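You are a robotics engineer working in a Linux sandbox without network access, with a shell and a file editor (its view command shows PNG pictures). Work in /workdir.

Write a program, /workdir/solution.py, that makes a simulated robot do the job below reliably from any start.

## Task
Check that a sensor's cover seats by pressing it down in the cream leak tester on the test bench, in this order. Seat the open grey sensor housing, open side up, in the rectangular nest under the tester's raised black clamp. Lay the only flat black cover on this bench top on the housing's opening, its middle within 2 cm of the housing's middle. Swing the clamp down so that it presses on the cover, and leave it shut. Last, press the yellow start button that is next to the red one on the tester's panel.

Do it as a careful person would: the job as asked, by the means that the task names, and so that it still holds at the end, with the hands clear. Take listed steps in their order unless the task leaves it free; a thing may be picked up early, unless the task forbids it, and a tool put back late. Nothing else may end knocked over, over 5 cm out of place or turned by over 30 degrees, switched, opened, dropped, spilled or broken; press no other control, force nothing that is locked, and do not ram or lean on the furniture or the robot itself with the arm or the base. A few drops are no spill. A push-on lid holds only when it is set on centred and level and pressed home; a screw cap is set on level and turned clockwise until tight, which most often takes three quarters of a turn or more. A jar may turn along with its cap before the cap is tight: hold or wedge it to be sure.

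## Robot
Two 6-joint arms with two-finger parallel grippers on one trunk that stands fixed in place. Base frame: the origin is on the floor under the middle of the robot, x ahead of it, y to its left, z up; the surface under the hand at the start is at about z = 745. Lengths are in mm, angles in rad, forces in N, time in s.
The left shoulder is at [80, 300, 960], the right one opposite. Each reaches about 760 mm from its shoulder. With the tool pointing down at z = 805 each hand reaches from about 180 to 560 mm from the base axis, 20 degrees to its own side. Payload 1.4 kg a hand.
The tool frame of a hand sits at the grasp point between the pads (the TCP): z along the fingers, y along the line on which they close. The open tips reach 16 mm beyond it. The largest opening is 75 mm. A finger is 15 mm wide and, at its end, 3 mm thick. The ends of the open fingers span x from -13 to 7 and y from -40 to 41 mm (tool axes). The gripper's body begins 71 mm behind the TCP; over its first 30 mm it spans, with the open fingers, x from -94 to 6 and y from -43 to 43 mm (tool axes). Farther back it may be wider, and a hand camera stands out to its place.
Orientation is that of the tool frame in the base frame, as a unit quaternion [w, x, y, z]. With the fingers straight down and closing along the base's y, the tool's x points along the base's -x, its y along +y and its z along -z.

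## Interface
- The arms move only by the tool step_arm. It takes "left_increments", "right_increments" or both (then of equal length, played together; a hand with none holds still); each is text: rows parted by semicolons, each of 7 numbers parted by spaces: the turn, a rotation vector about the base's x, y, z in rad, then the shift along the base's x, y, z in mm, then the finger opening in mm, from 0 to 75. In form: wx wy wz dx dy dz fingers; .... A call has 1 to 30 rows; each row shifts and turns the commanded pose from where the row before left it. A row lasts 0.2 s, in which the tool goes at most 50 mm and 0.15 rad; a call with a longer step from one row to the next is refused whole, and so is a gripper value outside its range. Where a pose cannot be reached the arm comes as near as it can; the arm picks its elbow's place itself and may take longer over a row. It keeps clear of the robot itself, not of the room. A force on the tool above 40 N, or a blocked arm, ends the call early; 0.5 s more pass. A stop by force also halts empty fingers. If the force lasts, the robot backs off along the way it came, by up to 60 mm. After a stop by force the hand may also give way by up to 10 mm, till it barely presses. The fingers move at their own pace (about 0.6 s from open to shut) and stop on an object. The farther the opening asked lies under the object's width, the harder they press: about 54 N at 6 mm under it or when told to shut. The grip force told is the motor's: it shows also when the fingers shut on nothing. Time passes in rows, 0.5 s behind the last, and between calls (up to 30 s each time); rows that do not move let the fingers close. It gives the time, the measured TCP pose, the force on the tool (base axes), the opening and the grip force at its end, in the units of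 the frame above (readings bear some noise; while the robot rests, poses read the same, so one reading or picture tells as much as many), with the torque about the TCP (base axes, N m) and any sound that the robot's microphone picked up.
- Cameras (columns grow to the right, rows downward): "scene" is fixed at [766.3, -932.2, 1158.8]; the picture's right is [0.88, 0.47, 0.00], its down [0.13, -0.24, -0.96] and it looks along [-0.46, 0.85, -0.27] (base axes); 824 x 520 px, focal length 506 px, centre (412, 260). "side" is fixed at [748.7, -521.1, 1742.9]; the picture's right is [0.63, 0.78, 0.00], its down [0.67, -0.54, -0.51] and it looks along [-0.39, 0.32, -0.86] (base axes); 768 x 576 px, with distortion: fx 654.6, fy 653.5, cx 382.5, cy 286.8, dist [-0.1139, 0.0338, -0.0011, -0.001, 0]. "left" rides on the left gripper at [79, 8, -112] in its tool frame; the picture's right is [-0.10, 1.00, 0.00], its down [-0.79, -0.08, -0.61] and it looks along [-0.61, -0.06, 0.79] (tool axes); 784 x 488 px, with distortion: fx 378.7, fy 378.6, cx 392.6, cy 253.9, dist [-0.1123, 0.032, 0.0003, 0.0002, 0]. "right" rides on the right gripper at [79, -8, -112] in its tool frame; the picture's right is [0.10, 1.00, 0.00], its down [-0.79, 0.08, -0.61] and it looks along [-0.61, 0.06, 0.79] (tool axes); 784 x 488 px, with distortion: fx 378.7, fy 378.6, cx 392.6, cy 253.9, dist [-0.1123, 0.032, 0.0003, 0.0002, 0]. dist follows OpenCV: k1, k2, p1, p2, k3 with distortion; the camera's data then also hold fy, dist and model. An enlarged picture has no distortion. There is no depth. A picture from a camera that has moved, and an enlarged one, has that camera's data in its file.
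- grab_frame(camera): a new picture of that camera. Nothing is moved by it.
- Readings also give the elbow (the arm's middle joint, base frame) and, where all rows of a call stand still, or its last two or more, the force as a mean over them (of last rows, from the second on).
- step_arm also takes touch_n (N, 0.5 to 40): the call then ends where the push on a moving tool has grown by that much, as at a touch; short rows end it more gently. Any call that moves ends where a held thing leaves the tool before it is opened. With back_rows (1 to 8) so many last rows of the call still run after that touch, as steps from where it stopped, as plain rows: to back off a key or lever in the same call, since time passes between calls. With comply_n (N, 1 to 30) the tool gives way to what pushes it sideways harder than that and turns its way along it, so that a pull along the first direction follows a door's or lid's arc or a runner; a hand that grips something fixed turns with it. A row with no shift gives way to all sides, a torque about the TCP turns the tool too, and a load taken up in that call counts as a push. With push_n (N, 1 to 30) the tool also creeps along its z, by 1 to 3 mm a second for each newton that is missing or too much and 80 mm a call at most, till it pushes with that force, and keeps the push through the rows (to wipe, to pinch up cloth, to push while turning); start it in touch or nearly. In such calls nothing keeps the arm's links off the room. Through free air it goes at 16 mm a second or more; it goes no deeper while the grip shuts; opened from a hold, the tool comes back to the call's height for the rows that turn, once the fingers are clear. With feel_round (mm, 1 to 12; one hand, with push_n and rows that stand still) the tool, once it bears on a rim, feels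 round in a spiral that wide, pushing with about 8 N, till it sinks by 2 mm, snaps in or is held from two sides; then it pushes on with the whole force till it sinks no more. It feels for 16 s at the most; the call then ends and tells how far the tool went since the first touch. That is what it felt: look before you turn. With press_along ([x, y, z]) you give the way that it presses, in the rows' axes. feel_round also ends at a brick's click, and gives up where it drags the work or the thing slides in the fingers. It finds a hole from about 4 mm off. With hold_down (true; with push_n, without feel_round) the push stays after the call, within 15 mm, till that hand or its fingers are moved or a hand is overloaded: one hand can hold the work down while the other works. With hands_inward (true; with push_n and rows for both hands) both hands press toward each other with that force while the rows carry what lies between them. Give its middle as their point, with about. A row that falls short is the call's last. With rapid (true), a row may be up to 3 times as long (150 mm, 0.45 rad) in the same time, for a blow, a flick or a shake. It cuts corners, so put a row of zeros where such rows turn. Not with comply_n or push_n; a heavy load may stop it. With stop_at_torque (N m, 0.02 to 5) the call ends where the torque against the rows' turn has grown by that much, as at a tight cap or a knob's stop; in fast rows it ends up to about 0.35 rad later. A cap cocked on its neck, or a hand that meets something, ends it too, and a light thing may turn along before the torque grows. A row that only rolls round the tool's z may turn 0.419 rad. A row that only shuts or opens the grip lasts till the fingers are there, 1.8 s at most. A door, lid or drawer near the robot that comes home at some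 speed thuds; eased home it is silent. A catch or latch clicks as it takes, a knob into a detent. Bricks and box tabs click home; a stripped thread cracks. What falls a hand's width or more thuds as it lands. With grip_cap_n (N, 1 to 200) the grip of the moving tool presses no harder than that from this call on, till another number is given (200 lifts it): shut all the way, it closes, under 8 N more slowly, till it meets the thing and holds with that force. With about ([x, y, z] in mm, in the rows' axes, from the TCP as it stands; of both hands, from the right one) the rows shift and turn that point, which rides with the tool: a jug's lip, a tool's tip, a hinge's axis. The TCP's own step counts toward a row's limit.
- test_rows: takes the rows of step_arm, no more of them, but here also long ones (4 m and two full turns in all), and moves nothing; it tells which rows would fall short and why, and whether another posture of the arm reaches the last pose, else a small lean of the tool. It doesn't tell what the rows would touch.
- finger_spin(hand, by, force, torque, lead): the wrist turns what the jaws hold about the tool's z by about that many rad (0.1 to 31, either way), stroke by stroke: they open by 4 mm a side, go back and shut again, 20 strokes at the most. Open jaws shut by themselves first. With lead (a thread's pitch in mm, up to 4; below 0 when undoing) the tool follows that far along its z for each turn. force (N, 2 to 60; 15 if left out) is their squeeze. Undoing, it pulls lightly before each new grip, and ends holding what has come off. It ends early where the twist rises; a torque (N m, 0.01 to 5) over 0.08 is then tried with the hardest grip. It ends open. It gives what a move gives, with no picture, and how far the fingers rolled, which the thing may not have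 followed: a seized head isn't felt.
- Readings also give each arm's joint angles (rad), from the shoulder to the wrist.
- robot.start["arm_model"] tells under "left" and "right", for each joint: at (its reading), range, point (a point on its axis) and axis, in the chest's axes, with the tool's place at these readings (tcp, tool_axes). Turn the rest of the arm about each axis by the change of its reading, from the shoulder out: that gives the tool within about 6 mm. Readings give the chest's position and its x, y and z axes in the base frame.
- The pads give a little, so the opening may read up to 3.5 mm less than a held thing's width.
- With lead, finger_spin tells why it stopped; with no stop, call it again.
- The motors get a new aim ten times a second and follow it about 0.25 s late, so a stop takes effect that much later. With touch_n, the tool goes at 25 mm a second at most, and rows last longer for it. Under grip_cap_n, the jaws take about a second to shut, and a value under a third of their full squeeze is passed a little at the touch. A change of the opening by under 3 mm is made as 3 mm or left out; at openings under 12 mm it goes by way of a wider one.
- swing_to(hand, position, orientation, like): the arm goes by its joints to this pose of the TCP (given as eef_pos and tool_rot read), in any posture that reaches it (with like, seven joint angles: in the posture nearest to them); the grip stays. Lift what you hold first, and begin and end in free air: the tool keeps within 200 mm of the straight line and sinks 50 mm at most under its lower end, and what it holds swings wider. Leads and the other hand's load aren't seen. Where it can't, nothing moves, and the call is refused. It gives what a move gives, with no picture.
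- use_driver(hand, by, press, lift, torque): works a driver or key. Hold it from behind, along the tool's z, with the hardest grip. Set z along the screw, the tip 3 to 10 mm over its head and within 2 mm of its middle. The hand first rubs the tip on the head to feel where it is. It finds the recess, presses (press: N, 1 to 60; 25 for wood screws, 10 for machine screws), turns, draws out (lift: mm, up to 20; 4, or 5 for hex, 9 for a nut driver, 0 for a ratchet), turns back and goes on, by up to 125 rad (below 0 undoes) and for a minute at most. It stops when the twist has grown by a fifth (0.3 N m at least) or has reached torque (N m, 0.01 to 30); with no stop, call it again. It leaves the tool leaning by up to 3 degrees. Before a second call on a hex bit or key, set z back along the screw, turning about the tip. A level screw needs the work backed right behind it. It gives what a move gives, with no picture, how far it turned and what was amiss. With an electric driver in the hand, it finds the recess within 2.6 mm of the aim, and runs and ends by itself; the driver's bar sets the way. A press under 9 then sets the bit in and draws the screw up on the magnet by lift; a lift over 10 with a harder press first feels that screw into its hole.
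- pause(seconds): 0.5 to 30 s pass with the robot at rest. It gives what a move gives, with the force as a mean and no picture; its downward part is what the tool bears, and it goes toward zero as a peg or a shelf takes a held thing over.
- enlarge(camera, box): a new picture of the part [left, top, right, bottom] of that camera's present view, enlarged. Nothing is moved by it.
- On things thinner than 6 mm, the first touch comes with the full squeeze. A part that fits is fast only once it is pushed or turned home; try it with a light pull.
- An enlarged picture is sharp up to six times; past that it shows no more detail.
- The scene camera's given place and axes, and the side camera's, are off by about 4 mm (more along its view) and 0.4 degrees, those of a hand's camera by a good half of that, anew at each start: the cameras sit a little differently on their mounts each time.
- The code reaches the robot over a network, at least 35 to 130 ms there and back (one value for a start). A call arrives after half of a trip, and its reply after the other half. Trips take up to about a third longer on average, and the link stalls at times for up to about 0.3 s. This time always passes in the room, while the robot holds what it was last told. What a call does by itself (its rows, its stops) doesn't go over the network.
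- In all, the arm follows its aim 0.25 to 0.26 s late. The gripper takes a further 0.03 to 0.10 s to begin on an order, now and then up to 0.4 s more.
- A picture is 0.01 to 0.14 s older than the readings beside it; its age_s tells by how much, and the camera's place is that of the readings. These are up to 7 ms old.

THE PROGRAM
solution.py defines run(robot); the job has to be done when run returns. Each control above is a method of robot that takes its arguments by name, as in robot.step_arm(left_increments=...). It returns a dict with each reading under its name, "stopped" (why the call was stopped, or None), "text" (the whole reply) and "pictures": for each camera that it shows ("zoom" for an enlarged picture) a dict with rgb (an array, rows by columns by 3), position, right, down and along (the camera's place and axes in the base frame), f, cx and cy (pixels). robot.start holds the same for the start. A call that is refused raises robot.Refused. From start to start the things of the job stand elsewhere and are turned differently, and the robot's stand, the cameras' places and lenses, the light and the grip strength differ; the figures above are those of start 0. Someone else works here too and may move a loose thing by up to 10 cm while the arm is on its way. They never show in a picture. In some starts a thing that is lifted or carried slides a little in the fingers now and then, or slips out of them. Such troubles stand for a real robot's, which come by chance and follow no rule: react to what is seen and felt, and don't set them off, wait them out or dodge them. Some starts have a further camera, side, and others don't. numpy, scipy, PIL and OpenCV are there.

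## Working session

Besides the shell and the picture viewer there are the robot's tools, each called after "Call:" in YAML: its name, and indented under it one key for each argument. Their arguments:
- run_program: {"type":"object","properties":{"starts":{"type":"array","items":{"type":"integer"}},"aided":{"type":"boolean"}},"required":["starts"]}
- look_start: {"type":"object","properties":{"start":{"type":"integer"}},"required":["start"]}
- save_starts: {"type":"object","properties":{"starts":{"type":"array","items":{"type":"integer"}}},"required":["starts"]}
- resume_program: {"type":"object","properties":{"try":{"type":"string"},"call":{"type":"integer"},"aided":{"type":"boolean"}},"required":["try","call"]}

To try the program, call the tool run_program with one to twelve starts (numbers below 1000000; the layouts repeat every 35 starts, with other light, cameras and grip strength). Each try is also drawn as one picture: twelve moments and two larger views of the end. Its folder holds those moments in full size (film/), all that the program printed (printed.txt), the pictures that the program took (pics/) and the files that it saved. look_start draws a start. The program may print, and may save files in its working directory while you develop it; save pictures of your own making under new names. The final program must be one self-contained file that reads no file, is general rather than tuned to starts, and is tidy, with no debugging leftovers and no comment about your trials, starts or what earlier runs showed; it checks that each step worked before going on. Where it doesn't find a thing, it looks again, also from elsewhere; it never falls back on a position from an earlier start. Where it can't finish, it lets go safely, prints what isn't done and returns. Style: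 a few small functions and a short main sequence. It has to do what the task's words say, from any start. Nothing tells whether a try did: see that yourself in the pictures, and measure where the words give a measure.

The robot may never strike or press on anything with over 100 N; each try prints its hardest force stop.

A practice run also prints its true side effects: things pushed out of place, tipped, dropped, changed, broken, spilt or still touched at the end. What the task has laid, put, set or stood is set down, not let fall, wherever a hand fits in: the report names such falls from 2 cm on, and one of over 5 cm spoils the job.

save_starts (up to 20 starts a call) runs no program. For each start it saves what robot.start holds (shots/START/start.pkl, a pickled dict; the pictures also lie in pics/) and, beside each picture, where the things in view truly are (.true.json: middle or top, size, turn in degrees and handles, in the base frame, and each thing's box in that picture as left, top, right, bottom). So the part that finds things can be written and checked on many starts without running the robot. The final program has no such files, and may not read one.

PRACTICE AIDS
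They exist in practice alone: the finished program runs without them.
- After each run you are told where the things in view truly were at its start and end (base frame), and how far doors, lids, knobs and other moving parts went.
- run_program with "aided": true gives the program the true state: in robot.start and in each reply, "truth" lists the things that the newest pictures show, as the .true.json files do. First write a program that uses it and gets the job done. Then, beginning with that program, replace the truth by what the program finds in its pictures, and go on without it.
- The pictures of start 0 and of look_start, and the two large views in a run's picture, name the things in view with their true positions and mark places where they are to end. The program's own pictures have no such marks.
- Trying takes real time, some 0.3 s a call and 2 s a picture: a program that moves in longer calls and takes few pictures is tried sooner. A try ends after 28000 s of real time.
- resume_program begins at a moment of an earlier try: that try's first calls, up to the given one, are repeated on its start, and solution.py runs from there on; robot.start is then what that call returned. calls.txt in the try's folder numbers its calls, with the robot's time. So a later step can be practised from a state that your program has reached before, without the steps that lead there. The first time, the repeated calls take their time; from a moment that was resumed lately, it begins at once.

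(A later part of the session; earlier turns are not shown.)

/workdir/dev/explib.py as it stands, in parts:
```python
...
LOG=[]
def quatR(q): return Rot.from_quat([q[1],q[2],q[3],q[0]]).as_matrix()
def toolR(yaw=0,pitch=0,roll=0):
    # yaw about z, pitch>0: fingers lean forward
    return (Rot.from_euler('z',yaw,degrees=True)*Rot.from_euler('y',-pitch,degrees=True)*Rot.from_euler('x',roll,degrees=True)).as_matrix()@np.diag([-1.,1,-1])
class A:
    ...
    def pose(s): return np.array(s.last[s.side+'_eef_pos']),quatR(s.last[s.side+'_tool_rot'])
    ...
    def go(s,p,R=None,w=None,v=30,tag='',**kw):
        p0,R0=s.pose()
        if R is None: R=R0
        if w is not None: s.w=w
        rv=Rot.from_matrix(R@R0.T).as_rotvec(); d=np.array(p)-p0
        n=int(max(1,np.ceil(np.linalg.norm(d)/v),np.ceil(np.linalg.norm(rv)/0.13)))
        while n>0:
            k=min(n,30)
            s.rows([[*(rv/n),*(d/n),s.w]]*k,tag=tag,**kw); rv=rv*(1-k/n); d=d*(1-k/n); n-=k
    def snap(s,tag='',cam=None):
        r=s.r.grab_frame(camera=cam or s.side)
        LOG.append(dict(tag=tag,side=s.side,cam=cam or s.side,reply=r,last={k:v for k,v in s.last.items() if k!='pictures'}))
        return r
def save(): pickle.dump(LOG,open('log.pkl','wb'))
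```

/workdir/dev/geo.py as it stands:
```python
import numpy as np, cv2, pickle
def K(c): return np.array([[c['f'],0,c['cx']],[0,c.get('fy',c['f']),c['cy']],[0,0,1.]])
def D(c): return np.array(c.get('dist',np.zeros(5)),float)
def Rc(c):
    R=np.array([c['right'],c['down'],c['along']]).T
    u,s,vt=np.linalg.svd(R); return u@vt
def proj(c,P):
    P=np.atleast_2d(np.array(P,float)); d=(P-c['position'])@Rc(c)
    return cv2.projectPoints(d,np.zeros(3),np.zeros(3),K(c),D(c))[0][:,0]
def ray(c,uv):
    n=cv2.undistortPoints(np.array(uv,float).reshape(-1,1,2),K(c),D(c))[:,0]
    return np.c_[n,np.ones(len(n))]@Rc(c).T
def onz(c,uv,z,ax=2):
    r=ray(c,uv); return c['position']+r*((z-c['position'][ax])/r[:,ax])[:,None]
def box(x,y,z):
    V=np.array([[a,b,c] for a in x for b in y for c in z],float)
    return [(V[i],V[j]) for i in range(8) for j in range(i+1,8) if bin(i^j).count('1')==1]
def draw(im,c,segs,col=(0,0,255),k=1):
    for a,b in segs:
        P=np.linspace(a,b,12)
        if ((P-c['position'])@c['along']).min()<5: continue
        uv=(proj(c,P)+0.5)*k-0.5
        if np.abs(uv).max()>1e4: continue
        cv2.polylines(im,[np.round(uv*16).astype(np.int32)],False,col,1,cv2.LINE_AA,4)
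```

View /workdir/dev/m1.png

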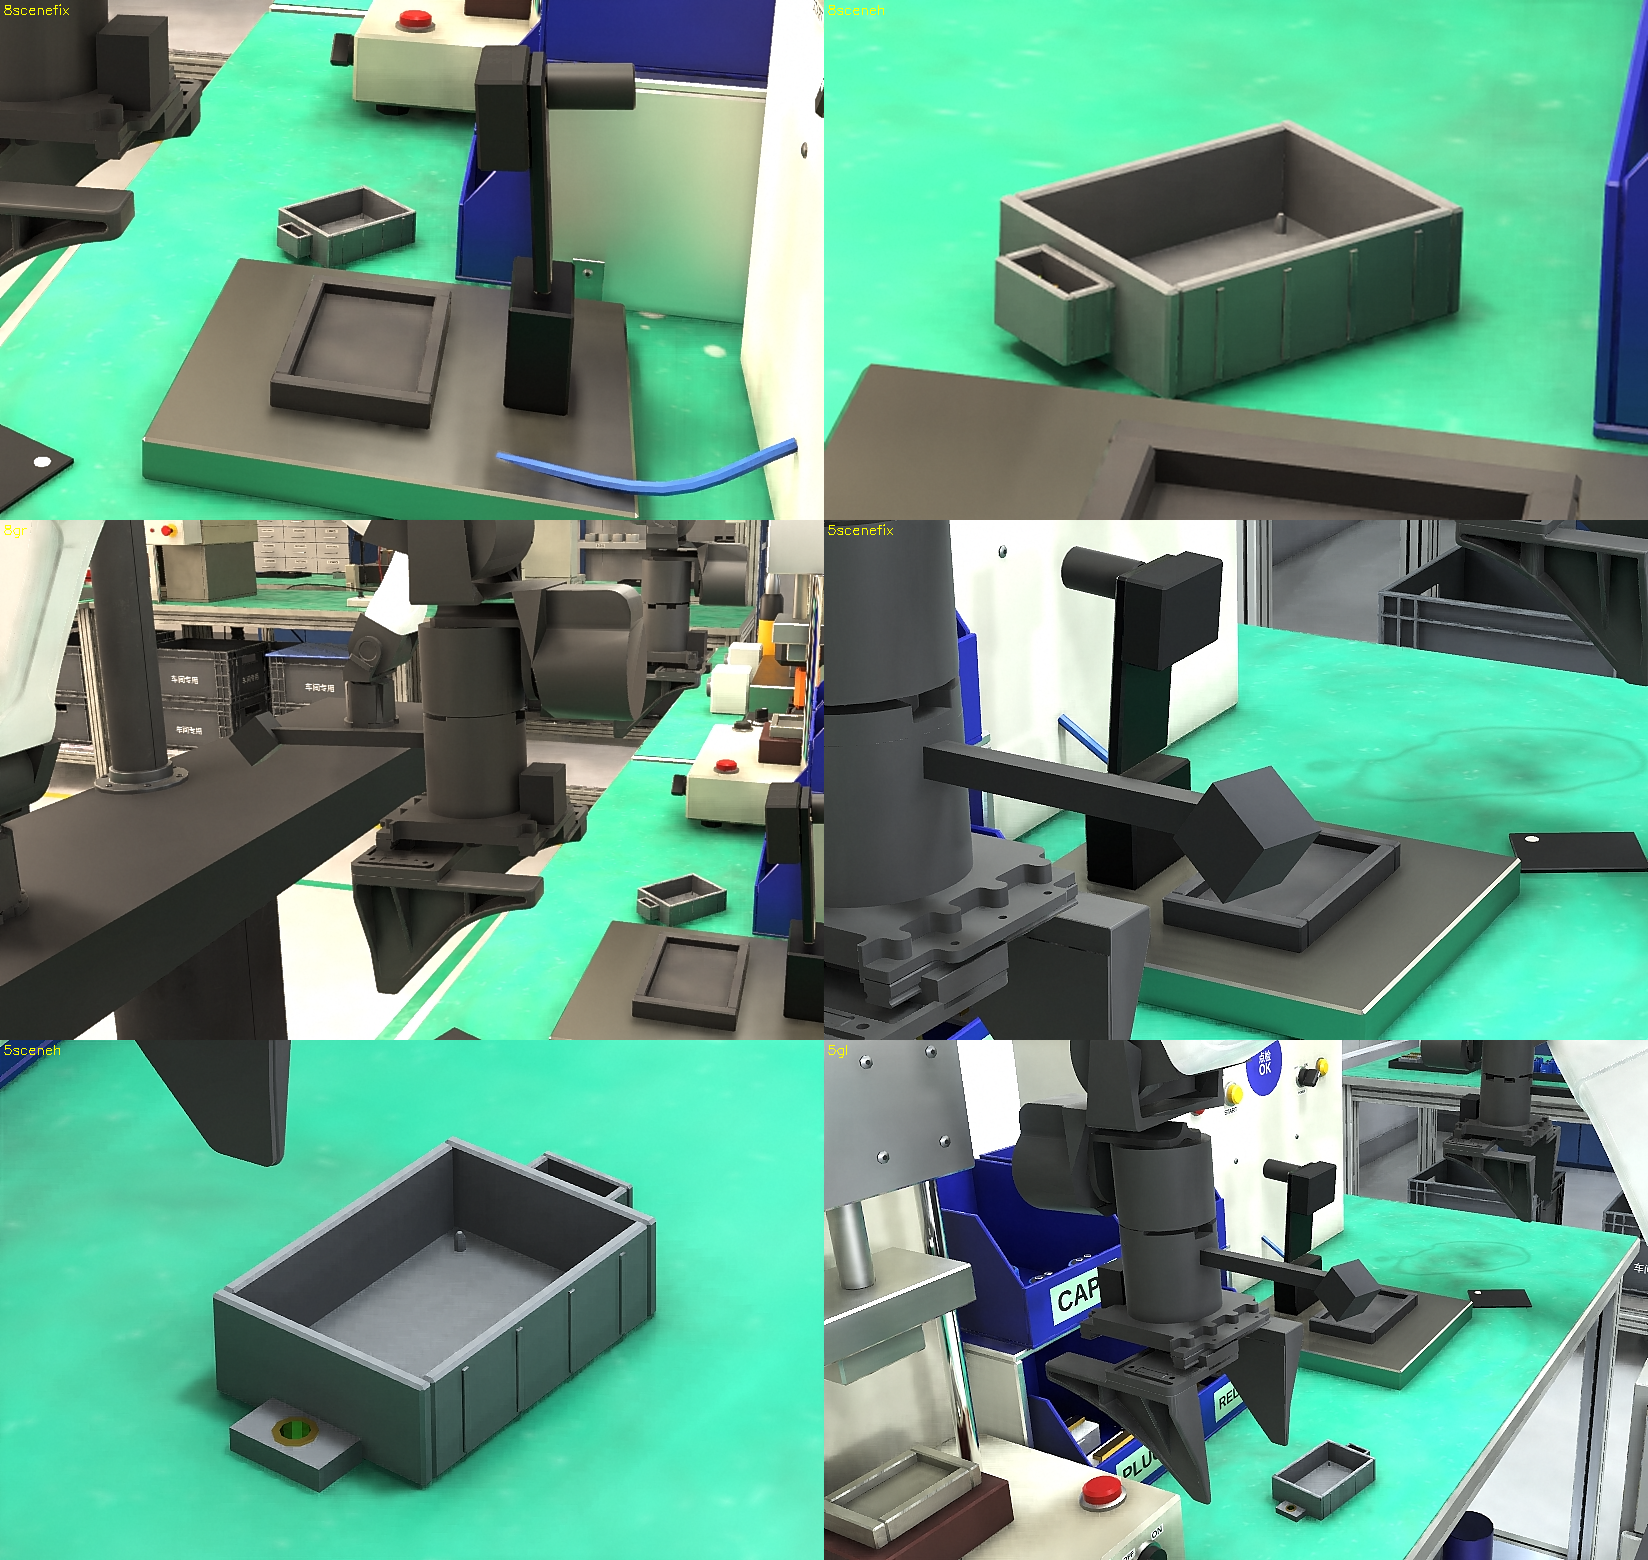

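```bash
cd /workdir; cat > dev/dims.py <<'E'
import sys; sys.path.insert(0,'dev')
from geo import *
from scipy.optimize import least_squares
from scipy.spatial.transform import Rotation as Rot
Z={}
for s in (8,5):
    L=pickle.load(open(f'runs/005_start{s}/log.pkl','rb'))
    for l in L[:-1]: Z[s,l['tag']]=l['reply']['pictures']['zoom']
    Z[s,'T']=L[-1]['truth']
par=dict(px0=-90,px1=130,py=100,pz=765,nx=38,ny=59,nz=778,fz=772,bx0=70,bx1=100,by=25,bz=820,cy=30,cL0=60,cL1=110,ch=-26,ch1=-4,hL=95,hh=50,ay=18,aL=110,ah=4,
  hx=36,hy=26,wall=3,lx=48,ly=10,lz=5,kx=48,ky=14,kz1=18,kz0=4,ix=30,iy=51)
names=list(par)
def cl(L,y,h):
    t=np.radians(85); return [85-L*np.cos(t)+h*np.sin(t),y,826+L*np.sin(t)+h*np.cos(t)]
def obs(p):
    g=type('G',(),p)
    O=[]
    def A(s,tag,kind,P,uv,off=(0,0)): O.append((s,tag,kind,np.array(P,float),np.array(uv,float)-off))
    for P,uv in [((g.px0,-g.py,g.pz),(144,438)),((g.px0,-g.py,745),(143,475)),((g.px0,g.py,g.pz),(240,258)),((g.px1,g.py,g.pz),(624,305)),((g.px1,-g.py,g.pz),(638,513)),
      ((-g.nx,-g.ny,g.nz),(271,377)),((g.nx,-g.ny,g.nz),(433,401)),((-g.nx,g.ny,g.nz),(313,275)),((g.nx,g.ny,g.nz),(451,290)),((-g.nx,-g.ny,g.pz),(271,405)),((g.nx,-g.ny,g.pz),(430,429)),
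      ((-g.ix,-g.iy,g.nz),(291,371)),((g.ix,-g.iy,g.nz),(417,390)),((-g.ix,g.iy,g.nz),(325,283)),((g.ix,g.iy,g.nz),(435,296)),((g.ix,g.iy,g.fz),(434,306)),((-g.ix,g.iy,g.fz),(325,293)),
      ((g.bx0,-g.by,g.bz),(508,309)),((g.bx1,-g.by,g.bz),(573,317)),((g.bx0,-g.by,g.pz),(504,406)),((g.bx1,-g.by,g.pz),(567,415)),((g.bx0,g.by,g.bz),(515,257)),((g.bx1,g.by,g.bz),(570,262)),
      (cl(g.cL1,-g.cy,g.ch),(475,84)),(cl(g.cL0,-g.cy,g.ch),(480,169)),(cl(g.cL1,-g.cy,g.ch1),(527,84)),(cl(g.cL0,-g.cy,g.ch1),(528,172)),(cl(g.cL1,g.cy,g.ch),(485,45)),(cl(g.hL,0,g.hh),(634,87)),(cl(g.aL,-g.ay,g.ah),(546,81))]: A(8,'scenefix','n',P,uv)
    for P,uv in [((g.px0,g.py,g.pz),(1369,1014)),((g.px0,-g.py,g.pz),(1519,860)),((g.px0,-g.py,745),(1518,885)),((-g.nx,g.ny,g.nz),(1302,928)),((-g.nx,g.ny,g.pz),(1302,952)),((g.nx,g.ny,g.nz),(1164,901)),((g.nx,g.ny,g.pz),(1164,923)),((-g.nx,-g.ny,g.nz),(1399,845)),
      (cl(g.cL1,g.cy,g.ch),(1156,591)),(cl(g.cL1,-g.cy,g.ch),(1222,561)),(cl(g.cL0,g.cy,g.ch),(1159,670)),(cl(g.cL0,-g.cy,g.ch),(1219,635)),((g.bx0,g.by,g.pz),(1134,889)),((g.bx1,g.by,g.pz),(1089,881)),(cl(g.hL,0,g.hh),(1071,567)),(cl(g.aL,g.ay,g.ah),(1116,578))]: A(5,'scenefix','n',P,uv,(824,520))
    # housing: +x = connector
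    for P,uv in [((-g.hx,g.hy,22),(214,1296)),((-g.hx,-g.hy,22),(424,1388)),((g.hx,-g.hy,22),(656,1218)),((g.hx,g.hy,22),(451,1137)),((-g.hx,-g.hy,0),(424,1489)),((g.hx,-g.hy,0),(656,1310)),((-g.hx,g.hy,0),(218,1392)),
      ((-g.lx,g.ly,g.lz),(229,1431)),((-g.lx,-g.ly,g.lz),(320,1471)),((-g.lx,-g.ly,0),(320,1493)),((-g.hx,g.ly,g.lz),(270,1398)),((-g.hx,-g.ly,g.lz),(361,1439)),((g.kx,g.ky,g.kz1),(546,1152)),((g.kx,-g.ky,g.kz1),(633,1188)),
      ((-g.hx+g.wall,g.hy-g.wall,22),(234,1293)),((g.hx-g.wall,g.hy-g.wall,22),(452,1146)),((g.hx-g.wall,-g.hy+g.wall,22),(636,1220)),((-g.hx+g.wall,-g.hy+g.wall,22),(421,1375))]: A(5,'sceneh','h',P,uv,(0,1040))
    for P,uv in [((g.hx,-g.hy,22),(1001,198)),((g.hx,g.hy,22),(1173,295)),((-g.hx,g.hy,22),(1463,208)),((-g.hx,-g.hy,22),(1286,121)),((g.hx,g.hy,0),(1172,398)),((-g.hx,g.hy,0),(1459,308)),
      ((g.kx,-g.ky,g.kz1),(995,259)),((g.kx,g.ky,g.kz1),(1065,300)),((g.kx,g.ky,g.kz0),(1065,367)),((g.kx,-g.ky,g.kz0),(995,323)),((g.hx,g.ky,g.kz1),(1113,285))]: A(8,'sceneh','h',P,uv,(824,0))
    return O
def res(x,show=False):
    p=dict(zip(names,x)); r=[]
    cp={8:x[len(names):len(names)+6],5:x[len(names)+6:len(names)+12]}
    hp={8:x[-6:-3],5:x[-3:]}
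    for s,tag,kind,P,uv in obs(p):
        T=Z[s,'T']
        if kind=='n': W=P+[*T['leak tester nest']['top'][:2],0]
        else:
            h=T['sensor housing']; W=Rot.from_euler('z',h['yaw']+hp[s][2],degrees=True).apply(P)+[h['centre'][0]+hp[s][0],h['centre'][1]+hp[s][1],745]
        c=dict(Z[s,tag]); R=Rot.from_rotvec(np.radians(cp[s][3:])); c['position']=c['position']+cp[s][:3]
        for k in('right','down','along'): c[k]=R.apply(c[k])
        e=proj(c,W)[0]-uv; r+=list(e/(1.0 if kind=='n' else 2))
        if show and np.abs(e).max()>2.5: print(s,tag,P,e)
    for s in(8,5): r+=list(cp[s]/[4,4,4,.4,.4,.4])+list(hp[s]/.3)
    return np.array(r)
x0=np.r_[[par[n] for n in names],np.zeros(18)]
o=least_squares(res,x0,loss='soft_l1'); res(o.x,True)
print({n:round(v,1) for n,v in zip(names,o.x.tolist())}); print(o.x[len(names):].round(1))
E
python3 dev/dims.py
```

```text
8 scenefix [ 99.57573178  28.81458982 818.2369654 ] [2.72955452 2.08046006]
8 scenefix [ 75.93713836 -32.03891507 890.39060652] [ 1.03377027 -2.61594967]
5 scenefix [-90.03035246  99.00503309 766.16444252] [-5.45041018 -0.96888504]
5 scenefix [-90.03035246 -99.00503309 745.        ] [0.41175389 9.723671  ]
5 scenefix [-38.15963118  57.10371768 766.16444252] [0.04546967 2.58286916]
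5 scenefix [ 38.15963118  57.10371768 780.85015874] [-0.95796648 -3.44472389]
5 scenefix [ 50.21454488  32.03891507 929.28475135] [ 4.24681463 -0.0092293 ]
5 scenefix [ 53.78688557  32.03891507 888.45271051] [-3.17129132  0.89470019]
5 scenefix [ 70.88411334  28.81458982 766.16444252] [1.74666194 2.67720154]
5 sceneh [ 35.73530154 -25.89820687   0.        ] [-0.90655265  3.367742  ]
5 sceneh [-35.73530154  11.05298254   4.84697294] [ 4.42969445 -0.04720597]
8 sceneh [ 35.73530154 -25.89820687  22.        ] [ 0.01902719 -2.79542181]
8 sceneh [35.73530154 25.89820687 22.        ] [-2.21308542 -4.56779992]
8 sceneh [-35.73530154  25.89820687  22.        ] [-0.03284102 -2.57582467]
8 sceneh [-35.73530154 -25.89820687  22.        ] [ 1.0111676 -3.3284708]
8 sceneh [35.73530154 25.89820687  0.        ] [-4.2005117   3.09942322]
8 sceneh [-35.73530154  25.89820687   0.        ] [-0.46315859  4.02892312]
8 sceneh [35.73530154 10.90002243 17.32476587] [6.40733964 0.26332592]
{'px0': -90.0, 'px1': 130.2, 'py': 99.0, 'pz': 766.2, 'nx': 38.2, 'ny': 57.1, 'nz': 780.9, 'fz': 775.2, 'bx0': 70.9, 'bx1': 99.6, 'by': 28.8, 'bz': 818.2, 'cy': 32.0, 'cL0': 64.9, 'cL1': 105.9, 'ch': -25.7, 'ch1': -3.4, 'hL': 94.8, 'hh': 44.4, 'ay': 21.8, 'aL': 103.8, 'ah': 5.1, 'hx': 35.7, 'hy': 25.9, 'wall': 2.8, 'lx': 48.3, 'ly': 11.1, 'lz': 4.8, 'kx': 48.2, 'ky': 10.9, 'kz1': 17.3, 'kz0': 4.2, 'ix': 30.0, 'iy': 49.6}
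[ 1.9 -2.7 -2.7  0.1 -0.  -0.   1.4  6.2  6.6  0.1  0.3  0.2  0.  -0.1
  0.2  0.   0.  -0.3]
```

```bash
cd /workdir; sed -i 's/hx=36,hy=26/hz=22,hx=36,hy=26/; s/g.hy,22)/g.hy,g.hz)/g; s/g.wall,22)/g.wall,g.hz)/g; s/,((g.px0,-g.py,745),(1518,885))//' dev/dims.py; python3 dev/dims.py | tail -8
cat > dev/kin.py <<'E'
import numpy as np, pickle
from scipy.spatial.transform import Rotation as Rot
class Kin:
    def __init__(s,m,chest=(0,0,960)):
        k=[0,1,3,4,5,6]
        s.at=np.array(m['at'])[k]; s.lim=np.array(m['range'])[k]; s.pt=np.array(m['point'])[k]+chest
        s.ax=np.array(m['axis'])[k]; s.ax/=np.linalg.norm(s.ax,axis=1)[:,None]
        s.p=np.array(m['tcp'])+chest; s.R=Rot.from_matrix(np.array(m['tool_axes']).T).as_matrix()
    def fk(s,q,full=False):
        R=np.eye(3); t=np.zeros(3); P=[];A=[]
        for i in range(6):
            P.append(R@s.pt[i]+t); A.append(R@s.ax[i])
            Q=Rot.from_rotvec(s.ax[i]*(q[i]-s.at[i])).as_matrix()
            t=t+R@(s.pt[i]-Q@s.pt[i]); R=R@Q
        p=R@s.p+t
        return (p,R@s.R,np.array(P),np.array(A)) if full else (p,R@s.R)
    def ik(s,p,R,q):
        q=np.array(q,float)
        for _ in range(60):
            p0,R0,P,A=s.fk(q,True)
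            e=np.r_[p-p0,200*Rot.from_matrix(R@R0.T).as_rotvec()]
            if np.abs(e).max()<0.02: break
            J=np.r_[np.cross(A,p0-P).T,200*A.T]
            dq=np.linalg.solve(J.T@J+25*np.eye(6),J.T@e); dq*=min(1,0.4/np.abs(dq).max())
            q=np.clip(q+dq,s.lim[:,0],s.lim[:,1])
        return q,np.abs(e).max()
def q6(q): return np.array(q)[[0,1,3,4,5,6]]
E
python3 - <<'E'
import sys; sys.path.insert(0,'/workdir/dev')
from kin import *; from explib import toolR,quatR
np.set_printoptions(precision=2,suppress=True,linewidth=150)
st=pickle.load(open('/workdir/shots/4/start.pkl','rb'))
k=Kin(st['arm_model']['right'])
for l in pickle.load(open('/workdir/runs/004_start4/log.pkl','rb')):
    p,R=k.fk(q6(l['last']['right_joint angles'])); print(p-l['last']['right_eef_pos'],np.degrees(Rot.from_matrix(R@quatR(l['last']['right_tool_rot']).T).as_rotvec()))
for N in [(540,-100),(540,-200),(490,-150)]:
  for yaw in (90,-90):
    for z in (790,830,900):
        print(N,yaw,z,*k.ik(np.array([*N,z]),toolR(yaw),k.at))
for z in (760,800,850,900,950,1000):
  print(z,[ (r,k.ik(np.array([60+r,-300,z]),toolR(0),k.at)[1]<1) for r in range(460,560,15) if k.ik(np.array([60+r,-300,z]),toolR(0),k.at)[1]<1][-1:])
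E
```

```text
5 sceneh [-35.77998648  11.10835333   4.32309245] [ 3.83033355 -0.13867006]
5 sceneh [-35.77998648 -11.10835333   4.32309245] [2.88172503 0.15203436]
8 sceneh [35.77998648 25.8286053  21.06030905] [-2.78075087 -2.21666243]
8 sceneh [35.77998648 25.8286053   0.        ] [-4.61169025  0.76823354]
8 sceneh [35.77998648 10.863994   16.82455447] [5.94265621 0.34064356]
{'px0': -90.1, 'px1': 130.0, 'py': 98.4, 'pz': 766.2, 'nx': 38.1, 'ny': 57.0, 'nz': 780.8, 'fz': 775.1, 'bx0': 70.8, 'bx1': 99.4, 'by': 28.7, 'bz': 818.1, 'cy': 31.9, 'cL0': 64.8, 'cL1': 105.7, 'ch': -25.8, 'ch1': -3.6, 'hL': 94.6, 'hh': 44.2, 'ay': 21.9, 'aL': 103.6, 'ah': 4.9, 'hz': 21.1, 'hx': 35.8, 'hy': 25.8, 'wall': 2.9, 'lx': 48.4, 'ly': 11.1, 'lz': 4.3, 'kx': 48.1, 'ky': 10.9, 'kz1': 16.8, 'kz0': 3.7, 'ix': 30.0, 'iy': 49.4}
[ 1.7 -0.9 -2.2  0.  -0.  -0.   2.1  6.1  1.6 -0.1  0.2  0.1  0.  -0.1
  0.2 -0.  -0.  -0.2]
[ 0.35 -0.21  0.03] [-0.07 -0.08 -0.  ]
[0.09 0.19 0.05] [ 0.08 -0.07 -0.06]
[-0.22 -0.11  0.02] [ 0.1  -0.03  0.04]
[-0.5   0.39 -0.72] [0.01 0.12 0.05]
[-0.5   0.39 -0.72] [0.01 0.12 0.05]
[-0.5   0.39 -0.72] [0.01 0.12 0.05]
[-0.12  0.13 -0.29] [ 0.03  0.03 -0.06]
[-0.34 -0.43 -0.19] [ 0.04  0.14 -0.01]
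[-0.5   0.14 -0.18] [-0.04  0.18  0.07]
[-0.5   0.14 -0.18] [-0.04  0.18  0.07]
[-0.5   0.14 -0.18] [-0.04  0.18  0.07]
[ 0.15 -0.4  -0.48] [-0.01  0.08 -0.17]
[-0.43  0.34  0.09] [-0.08  0.02 -0.02]
[ 0.13  0.24 -0.34] [-0.05  0.04  0.  ]
(540, -100) 90 790 [ 0.47  1.38  0.36  1.4   1.57 -1.1 ] 14.484513836011615
(540, -100) 90 830 [ 0.47  1.42  0.13  1.54  1.57 -1.1 ] 9.646759517585679
(540, -100) 90 900 [ 0.47  1.32  0.05  1.54  1.57 -1.1 ] 29.971878070709028
(540, -100) -90 790 [0.31 1.11 0.88 1.15 1.57 1.89] 0.000824951038063731
(540, -100) -90 830 [0.31 1.08 0.79 1.28 1.57 1.89] 0.001645755484389965
(540, -100) -90 900 [0.31 1.21 0.25 1.54 1.57 1.89] 28.53721329372229
(540, -200) 90 790 [ 0.29  1.09  0.92  1.13  1.57 -1.28] 0.0015605557823619165
(540, -200) 90 830 [ 0.29  1.06  0.83  1.25  1.57 -1.28] 0.0030525475890499365
(540, -200) 90 900 [ 0.29  1.12  0.43  1.54  1.57 -1.28] 13.116314413440705
(540, -200) -90 790 [0.12 1.   1.11 1.04 1.57 1.69] 0.0008078456046759728
(540, -200) -90 830 [0.12 0.95 1.03 1.16 1.57 1.69] 0.0009442595187346925
(540, -200) -90 900 [0.12 0.93 0.79 1.42 1.57 1.69] 0.00646938018826404
(490, -150) 90 790 [ 0.42  0.95  1.21  0.99  1.57 -1.15] 0.018444985271003134
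(490, -150) 90 830 [ 0.42  0.89  1.14  1.11  1.57 -1.15] 0.01758854383558628
(490, -150) 90 900 [ 0.42  0.86  0.92  1.36  1.57 -1.15] 0.0003104805460804262
(490, -150) -90 790 [0.24 0.83 1.42 0.89 1.57 1.81] 0.002265174295757788
(490, -150) -90 830 [0.24 0.77 1.36 1.01 1.57 1.81] 0.0019934745548653154
(490, -150) -90 900 [0.24 0.71 1.18 1.25 1.57 1.81] 0.0028151565759912955
760 [(490, np.True_)]
800 [(475, np.True_)]
850 [(460, np.True_)]
900 []
950 []
1000 []
```

```bash
cd /workdir; python3 - <<'E'
s=open('dev/explib.py').read()
s=s.replace("s.w=75\n","s.w=75; s.cp,s.cR=s.pose()\n",1)
s=s.replace("p0,R0=s.pose()\n        if R is None: R=R0","p0,R0=s.cp,s.cR\n        if R is None: R=R0\n        s.cp,s.cR=np.array(p,float),R")
s=s.replace("last={k:v","cmd=(s.cp,s.cR),last={k:v")
open('dev/explib.py','w').write(s)
E
cat dev/explib.py > solution.py; cat >> solution.py <<'E'
def run(robot):
    T={t['name']:t for t in robot.start['truth']}
    N=np.array(T['leak tester nest']['top']); N[2]=0
    a=A(robot,'right')
    a.go([300,-250,1000],toolR(0,10),tag='mid')
    P=[([-240,0,1090],0,10,0,75),([-260,0,1000],0,10,0,75),([-230,0,920],0,10,0,60),([-150,0,900],0,10,0,52),([-100,0,880],0,15,0,30),([-100,0,880],0,15,0,0),([-70,0,850],0,15,0,75),
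       ([-150,-100,900],30,10,0,75),([-100,-80,880],60,0,0,75),([-80,-30,850],90,0,0,75),([-100,0,900],45,0,0,75),([-120,80,900],-30,10,0,75),([-80,50,870],-60,0,0,75),([-60,20,850],-90,0,0,52),
       ([-30,0,830],-90,0,0,52),([-10,0,815],-90,0,0,52),([-30,0,815],-90,0,0,52),([-30,10,815],-90,0,0,52),([-30,0,815],-90,0,0,52),([-30,-10,815],-90,0,0,52),([-30,0,815],-90,0,0,52),([-40,0,815],-90,0,0,52),([-30,0,815],-90,0,0,52),([-30,0,825],-90,0,0,52),([-30,0,815],-90,0,0,52),
       ([-100,0,900],-45,20,0,75),([-50,0,960],0,25,0,75),([-100,0,900],0,15,20,75),([-100,0,900],0,15,-20,75),([-230,0,920],0,10,0,75)]
    for i,(p,y,pi,ro,w) in enumerate(P):
        a.go(N+p,toolR(y,pi,ro),w=w,tag=str(i))
        if w!=P[i-1][4]: a.go(N+p,tag='w')
        a.snap(str(i))
    b=A(robot,'left')
    a.go([350,-350,950],toolR(0,0))
    for i,(p,y,pi) in enumerate([([300,200,1000],-20,10),([300,120,1050],-30,15),([350,100,920],-45,15),([380,100,900],-70,10)]):
        b.go(p,toolR(y,pi),tag='L%d'%i); b.snap('L%d'%i)
    LOG.append(dict(tag='truth',truth=T,start={k:v for k,v in robot.start.items() if k!='pictures'}))
    save()
E
```

```text
(no output)
```

Call:
run_program:
  starts: [8,0]
  aided: true

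```text
start 8: the program ran to its end; ended at 61 s after 77 calls; force stops 0; side effects: none; picture: runs/006_start8/film.png
truly, at the start (base frame, mm): sensor housing middle [502.0, 86.0, 756.0], turned -132.0 degrees; leak tester nest top [540.0, -100.0, 775.0], turned -90.0 degrees; cover middle [378.0, -219.0, 746.0], turned -112.0 degrees; leak tester clamp middle [613.0, -100.0, 900.0], turned to 85.0 degrees (shut 0.0, open 85.0); leak tester start button middle [723.0, -135.0, 995.0], slid to -0.0 (shut 0.0, open 5.0); pin press power switch middle [458.0, 365.0, 787.0], turned to 0.0 degrees (shut 0.0, open 90.0); pin press right start button middle [515.0, 350.0, 822.0], slid to -0.0 (shut 0.0, open 5.0); capacitor middle [636.0, 262.0, 909.0], turned -89.0 degrees; connector pin row middle [609.0, 241.0, 774.0], slid to 0.0 (shut 0.0, open 6.0); connector middle [609.0, 241.0, 759.0], turned -88.0 degrees; pin press ram middle [594.0, 445.0, 989.0], slid to -0.0 (shut 0.0, open 68.0); connector pin row middle [665.0, 240.0, 774.0], slid to 0.0 (shut 0.0, open 6.0); pin press left start button middle [515.0, 570.0, 822.0], slid to -0.0 (shut 0.0, open 5.0); parts bin middle [664.0, 241.0, 795.0], turned -90.0 degrees; connector middle [665.0, 240.0, 759.0], turned -88.0 degrees; relay middle [615.0, 132.0, 765.0], turned -92.0 degrees
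truly, at the end (base frame, mm): sensor housing middle [502.0, 86.0, 756.0], turned -132.0 degrees; leak tester nest top [540.0, -100.0, 775.0], turned -90.0 degrees; cover middle [378.0, -219.0, 746.0], turned -112.0 degrees; leak tester clamp middle [613.0, -100.0, 900.0], turned to 85.0 degrees (shut 0.0, open 85.0); leak tester start button middle [723.0, -135.0, 995.0], slid to -0.0 (shut 0.0, open 5.0); relay middle [615.0, 85.0, 765.0], turned -91.0 degrees; relay middle [615.0, 132.0, 765.0], turned -92.0 degrees; pin press right start button middle [515.0, 350.0, 822.0], slid to -0.0 (shut 0.0, open 5.0); pin press power switch middle [458.0, 365.0, 787.0], turned to 0.0 degrees (shut 0.0, open 90.0); capacitor middle [636.0, 262.0, 909.0], turned -89.0 degrees; relay middle [665.0, 134.0, 765.0], turned -89.0 degrees; parts bin middle [664.0, 109.0, 795.0], turned -90.0 degrees; parts bin middle [705.0, 109.0, 936.0], turned -90.0 degrees; parts bin middle [664.0, 241.0, 795.0], turned -90.0 degrees; parts bin middle [705.0, 241.0, 936.0], turned -90.0 degrees; leak tester power switch middle [718.0, -295.0, 990.0], turned to 90.0 degrees (shut 0.0, open 90.0)
truly, parts that move: leak tester clamp turns from 0 (shut) to 85 (open) degrees: 85 at the start, 85 to 85 on the way, 85 at the end; leak tester start button slides from 0 (shut) to 5 (open) mm: -0 at the start, -0 to -0 on the way, -0 at the end; pin press power switch turns from 0 (shut) to 90 (open) degrees: 0 at the start, 0 to 0 on the way, 0 at the end; pin press right start button slides from 0 (shut) to 5 (open) mm: -0 at the start, -0 to -0 on the way, -0 at the end; connector pin row slides from 0 (shut) to 6 (open) mm: 0 at the start, 0 to 0 on the way, 0 at the end; pin press ram slides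 from 0 (shut) to 68 (open) mm: -0 at the start, -0 to -0 on the way, -0 at the end; pin press left start button slides from 0 (shut) to 5 (open) mm: -0 at the start, -0 to -0 on the way, -0 at the end; leak tester power switch turns from 0 (shut) to 90 (open) degrees: 90 at the start, 90 to 90 on the way, 90 at the end
2, -0.6] w 51.9 0.0 q [0.248, 0.916, 0.0, 1.264, 0.948, 1.567, 1.813] stop None []
20 t 37.7 p [ 512.2 -137.2  789.7] eul [-90.    0.4   0.6] F [2.3, -0.4, -0.2] w 51.9 0.2 q [0.255, 0.916, 0.0, 1.262, 0.951, 1.567, 1.827] stop None []
21 t 38.7 p [ 507.9 -136.4  789.3] eul [-90.2   0.2   1.2] F [9.4, 1.5, -1.6] w 51.9 0.4 q [0.262, 0.89, 0.0, 1.314, 0.915, 1.573, 1.836] stop None []
22 t 39.6 p [ 510.9 -136.   794.7] eul [-90.3   0.2   0.8] F [-6.4, -1.9, 0.4] w 51.9 0.1 q [0.26, 0.902, 0.0, 1.269, 0.956, 1.573, 1.836] stop None []
23 t 40.6 p [ 508.3 -136.5  797.4] eul [-90.2  -0.1  -0.2] F [-3.2, -1.5, -0.6] w 51.9 0.0 q [0.262, 0.904, 0.0, 1.253, 0.99, 1.573, 1.836] stop None []
24 t 41.5 p [ 512.  -135.9  797. ] eul [-90.3   0.1   0.7] F [0.9, -0.3, 2.5] w 51.9 0.1 q [0.26, 0.904, 0.0, 1.253, 0.972, 1.573, 1.836] stop None []
25 t 43.7 p [ 439.4 -136.4  872.3] eul [-45.3 -19.7   0.1] F [6.0, 3.2, 0.8] w 74.9 0.1 q [0.44, 0.545, 0.0, 1.543, 0.935, 1.892, 1.211] stop None []
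w t 44.5 p [ 439.3 -136.3  872.2] eul [-45.4 -19.6  -0. ] F [4.3, 1.5, 0.5] w 74.9 0.0 q [0.44, 0.545, 0.0, 1.543, 0.935, 1.892, 1.211] stop None []
26 t 46.6 p [ 487.  -135.7  929.8] eul [ -0.2 -24.6  -0.3] F [-1.6, 0.5, -1.2] w 74.9 0.1 q [0.394, 0.52, 0.0, 1.377, 0.848, 1.738, 0.367] stop None []
27 t 48.0 p [ 439.5 -136.   872.5] eul [ -0.6 -14.6  19.8] F [7.6, 2.7, 0.2] w 74.9 0.0 q [0.274, 0.459, 0.0, 1.724, 0.616, 1.307, 0.283] stop None []
28 t 50.0 p [ 439.7 -137.4  877.2] eul [  0.  -15.4 -19.3] F [-7.5, -4.9, -1.1] w 74.9 0.0 q [0.52, 0.684, 0.0, 1.328, 1.07, 1.995, 0.552] stop None []
29 t 51.7 p [ 311.3 -136.6  893.7] eul [  0.  -10.2   0. ] F [5.6, 1.4, 1.3] w 74.9 0.1 q [0.552, 0.159, 0.0, 1.984, 0.846, 1.663, 0.545] stop None []
 t 54.3 p [ 348.2 -386.3  925.3] eul [-0.1 -0.5  0.1] F [-6.6, 2.9, -1.7] w 74.9 0.0 q [-0.257, 0.284, 0.0, 1.716, 1.134, 1.567, -0.255] stop None []
L0 t 56.3 p [300.5 200.2 997. ] eul [-19.8  -9.2  -0.2] F [3.8, -0.5, 0.5] w 74.9 0.1 q [0.387, -0.024, 0.0, 1.766, 1.239, 1.573, 0.038] stop None []
L1 t 57.9 p [ 298.   119.7 1049.6] eul [-29.9 -15.1  -0.3] F [2.3, -0.3, 1.5] w 74.9 0.0 q [0.644, 0.061, 0.0, 1.471, 1.347, 1.597, 0.119] stop None []
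L2 t 59.7 p [349.8  98.  925.3] eul [-44.7 -15.4   0.5] F [-3.6, 0.5, 0.7] w 74.9 0.1 q [0.611, 0.244, 0.0, 1.756, 0.873, 1.534, -0.162] stop None []
L3 t 61.2 p [378.8  99.7 900.9] eul [-69.8  -9.9   0.5] F [-6.4, 4.7, -1.4] w 74.9 0.0 q [0.588, 0.433, 0.0, 1.595, 0.97, 1.477, -0.625] stop None []

start 0: the program ran to its end; ended at 57 s after 77 calls; force stops 0; side effects: none; picture: runs/006_start0/film.png
truly, at the start (base frame, mm): sensor housing middle [434.0, -16.0, 756.0], turned -81.0 degrees; leak tester nest top [490.0, -200.0, 775.0], turned -90.0 degrees; cover middle [438.0, -454.0, 746.0], turned -12.0 degrees; leak tester clamp middle [563.0, -200.0, 900.0], turned to 85.0 degrees (shut 0.0, open 85.0); pin press power switch middle [408.0, 265.0, 787.0], turned to 0.0 degrees (shut 0.0, open 90.0); pin press right start button middle [465.0, 250.0, 822.0], slid to -0.0 (shut 0.0, open 5.0); pin press left start button middle [465.0, 470.0, 822.0], slid to -0.0 (shut 0.0, open 5.0); pin press ram middle [544.0, 345.0, 989.0], slid to -0.0 (shut 0.0, open 68.0); leak tester power switch middle [668.0, -395.0, 990.0], turned to 90.0 degrees (shut 0.0, open 90.0); connector pin row middle [547.0, 141.0, 774.0], slid to 0.0 (shut 0.0, open 6.0); capacitor middle [586.0, 162.0, 909.0], turned -89.0 degrees; connector middle [547.0, 141.0, 759.0], turned -88.0 degrees; capacitor middle [586.0, 118.0, 909.0], turned -88.0 degrees; relay middle [553.0, -15.0, 765.0], turned -91.0 degrees; capacitor middle [632.0, 162.0, 909.0], turned -88.0 degrees; connector middle [603.0, 140.0, 759.0], turned -88.0 degrees
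truly, at the end (base frame, mm): sensor housing middle [434.0, -16.0, 756.0], turned -81.0 degrees; leak tester nest top [490.0, -200.0, 775.0], turned -90.0 degrees; cover middle [438.0, -454.0, 746.0], turned -12.0 degrees; leak tester clamp middle [563.0, -200.0, 900.0], turned to 85.0 degrees (shut 0.0, open 85.0); pin press right start button middle [465.0, 250.0, 822.0], slid to -0.0 (shut 0.0, open 5.0); pin press power switch middle [408.0, 265.0, 787.0], turned to 0.0 degrees (shut 0.0, open 90.0); capacitor middle [586.0, 118.0, 909.0], turned -88.0 degrees; connector pin row middle [547.0, 141.0, 774.0], slid to 0.0 (shut 0.0, open 6.0); capacitor middle [586.0, 162.0, 909.0], turned -89.0 degrees; connector middle [547.0, 141.0, 759.0], turned -88.0 degrees; relay middle [553.0, 32.0, 765.0], turned -92.0 degrees; heat sink middle [595.0, 9.0, 900.0], turned -88.0 degrees; relay middle [553.0, -15.0, 765.0], turned -91.0 degrees; capacitor middle [632.0, 162.0, 909.0], turned -88.0 degrees; connector pin row middle [603.0, 140.0, 774.0], slid to 0.0 (shut 0.0, open 6.0); parts bin middle [602.0, 141.0, 795.0], turned -90.0 degrees
truly, parts that move: leak tester clamp turns from 0 (shut) to 85 (open) degrees: 85 at the start, 85 to 85 on the way, 85 at the end; pin press power switch turns from 0 (shut) to 90 (open) degrees: 0 at the start, 0 to 0 on the way, 0 at the end; pin press right start button slides from 0 (shut) to 5 (open) mm: -0 at the start, -0 to -0 on the way, -0 at the end; pin press left start button slides from 0 (shut) to 5 (open) mm: -0 at the start, -0 to -0 on the way, -0 at the end; pin press ram slides from 0 (shut) to 68 (open) mm: -0 at the start, -0 to -0 on the way, -0 at the end; leak tester power switch turns from 0 (shut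) to 90 (open) degrees: 90 at the start, 90 to 90 on the way, 90 at the end; connector pin row slides from 0 (shut) to 6 (open) mm: 0 at the start, 0 to 0 on the way, 0 at the end; leak tester start button slides from 0 (shut) to 5 (open) mm: -0 at the start, -0 to -0 on the way, -0 at the end
, -0.6] w 51.5 0.0 q [0.094, 0.726, 0.0, 1.597, 0.754, 1.557, 1.677] stop None []
20 t 35.1 p [ 488.5 -210.1  794.9] eul [-90.8   1.3   3.4] F [0.9, 0.3, 0.0] w 51.5 0.1 q [0.101, 0.726, 0.0, 1.597, 0.756, 1.555, 1.688] stop None []
21 t 36.0 p [ 487.8 -210.1  796.4] eul [-90.8   1.2   5.2] F [11.4, 1.0, -2.2] w 51.5 0.1 q [0.103, 0.698, 0.0, 1.642, 0.707, 1.56, 1.688] stop None []
22 t 36.9 p [ 487.8 -210.4  798.2] eul [-90.7   0.8   3.9] F [-6.0, -0.6, 0.1] w 51.5 0.1 q [0.105, 0.712, 0.0, 1.606, 0.754, 1.566, 1.688] stop None []
23 t 37.8 p [ 469.7 -212.6  799. ] eul [-90.6   0.2  -0.5] F [-2.6, -0.5, -1.5] w 51.8 0.0 q [0.103, 0.71, 0.0, 1.6, 0.838, 1.566, 1.688] stop None []
24 t 38.6 p [ 474.7 -212.   798.2] eul [-90.6   0.2   0.6] F [-1.5, -0.4, 1.2] w 51.8 0.0 q [0.105, 0.712, 0.0, 1.602, 0.815, 1.566, 1.686] stop None []
25 t 40.7 p [ 403.5 -211.4  875.6] eul [-45.6 -19.5   0.2] F [2.6, 0.8, 1.6] w 74.9 0.1 q [0.286, 0.309, 0.0, 1.874, 0.791, 1.869, 1.056] stop None []
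w t 41.5 p [ 403.5 -211.3  875.7] eul [-45.6 -19.6   0.1] F [3.2, 1.1, 0.0] w 74.9 0.1 q [0.288, 0.309, 0.0, 1.874, 0.791, 1.871, 1.058] stop None []
26 t 43.6 p [ 448.6 -210.3  931. ] eul [ -0.3 -24.4  -0. ] F [0.9, 1.0, -1.9] w 74.9 0.1 q [0.244, 0.281, 0.0, 1.71, 0.737, 1.674, 0.23] stop None []
27 t 45.0 p [ 405.6 -210.6  883.9] eul [ -0.1 -15.7  20. ] F [2.0, 1.5, 2.2] w 74.9 0.0 q [0.094, 0.274, 0.0, 1.934, 0.625, 1.25, 0.098] stop None []
28 t 46.8 p [ 400.4 -213.7  878.5] eul [  0.2 -15.4 -19.5] F [-5.8, -4.6, 0.0] w 74.9 0.1 q [0.394, 0.408, 0.0, 1.758, 0.864, 1.988, 0.414] stop None []
29 t 48.5 p [ 273.4 -211.   896.4] eul [ -0.3 -10.1  -0.2] F [4.9, 2.1, 0.3] w 74.9 0.0 q [0.375, -0.099, 0.0, 2.239, 0.838, 1.639, 0.375] stop None []
 t 50.4 p [ 358.4 -360.1  928.2] eul [-0.1 -0.3 -0.2] F [-6.0, 1.9, -1.7] w 74.9 0.1 q [-0.173, 0.297, 0.0, 1.688, 1.15, 1.574, -0.171] stop None []
L0 t 52.2 p [299.3 200.3 997.1] eul [-19.7  -9.4  -0.2] F [-1.4, 2.6, -4.1] w 74.9 0.1 q [0.391, -0.031, 0.0, 1.773, 1.236, 1.574, 0.044] stop None []
L1 t 53.7 p [ 299.1  121.6 1050.7] eul [-29.9 -15.2  -0.3] F [-2.2, 3.5, -3.7] w 74.9 0.1 q [0.637, 0.058, 0.0, 1.47, 1.349, 1.595, 0.112] stop None []
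L2 t 55.3 p [349.5 101.1 925.7] eul [-44.9 -15.4   0.1] F [-0.2, 0.0, 1.8] w 74.9 0.1 q [0.602, 0.237, 0.0, 1.763, 0.876, 1.524, -0.176] stop None []
L3 t 56.9 p [378.8 100.1 901.6] eul [-70.2 -10.    0.2] F [-8.2, 4.4, -1.6] w 74.9 0.0 q [0.585, 0.433, 0.0, 1.592, 0.976, 1.47, -0.634] stop None []
```

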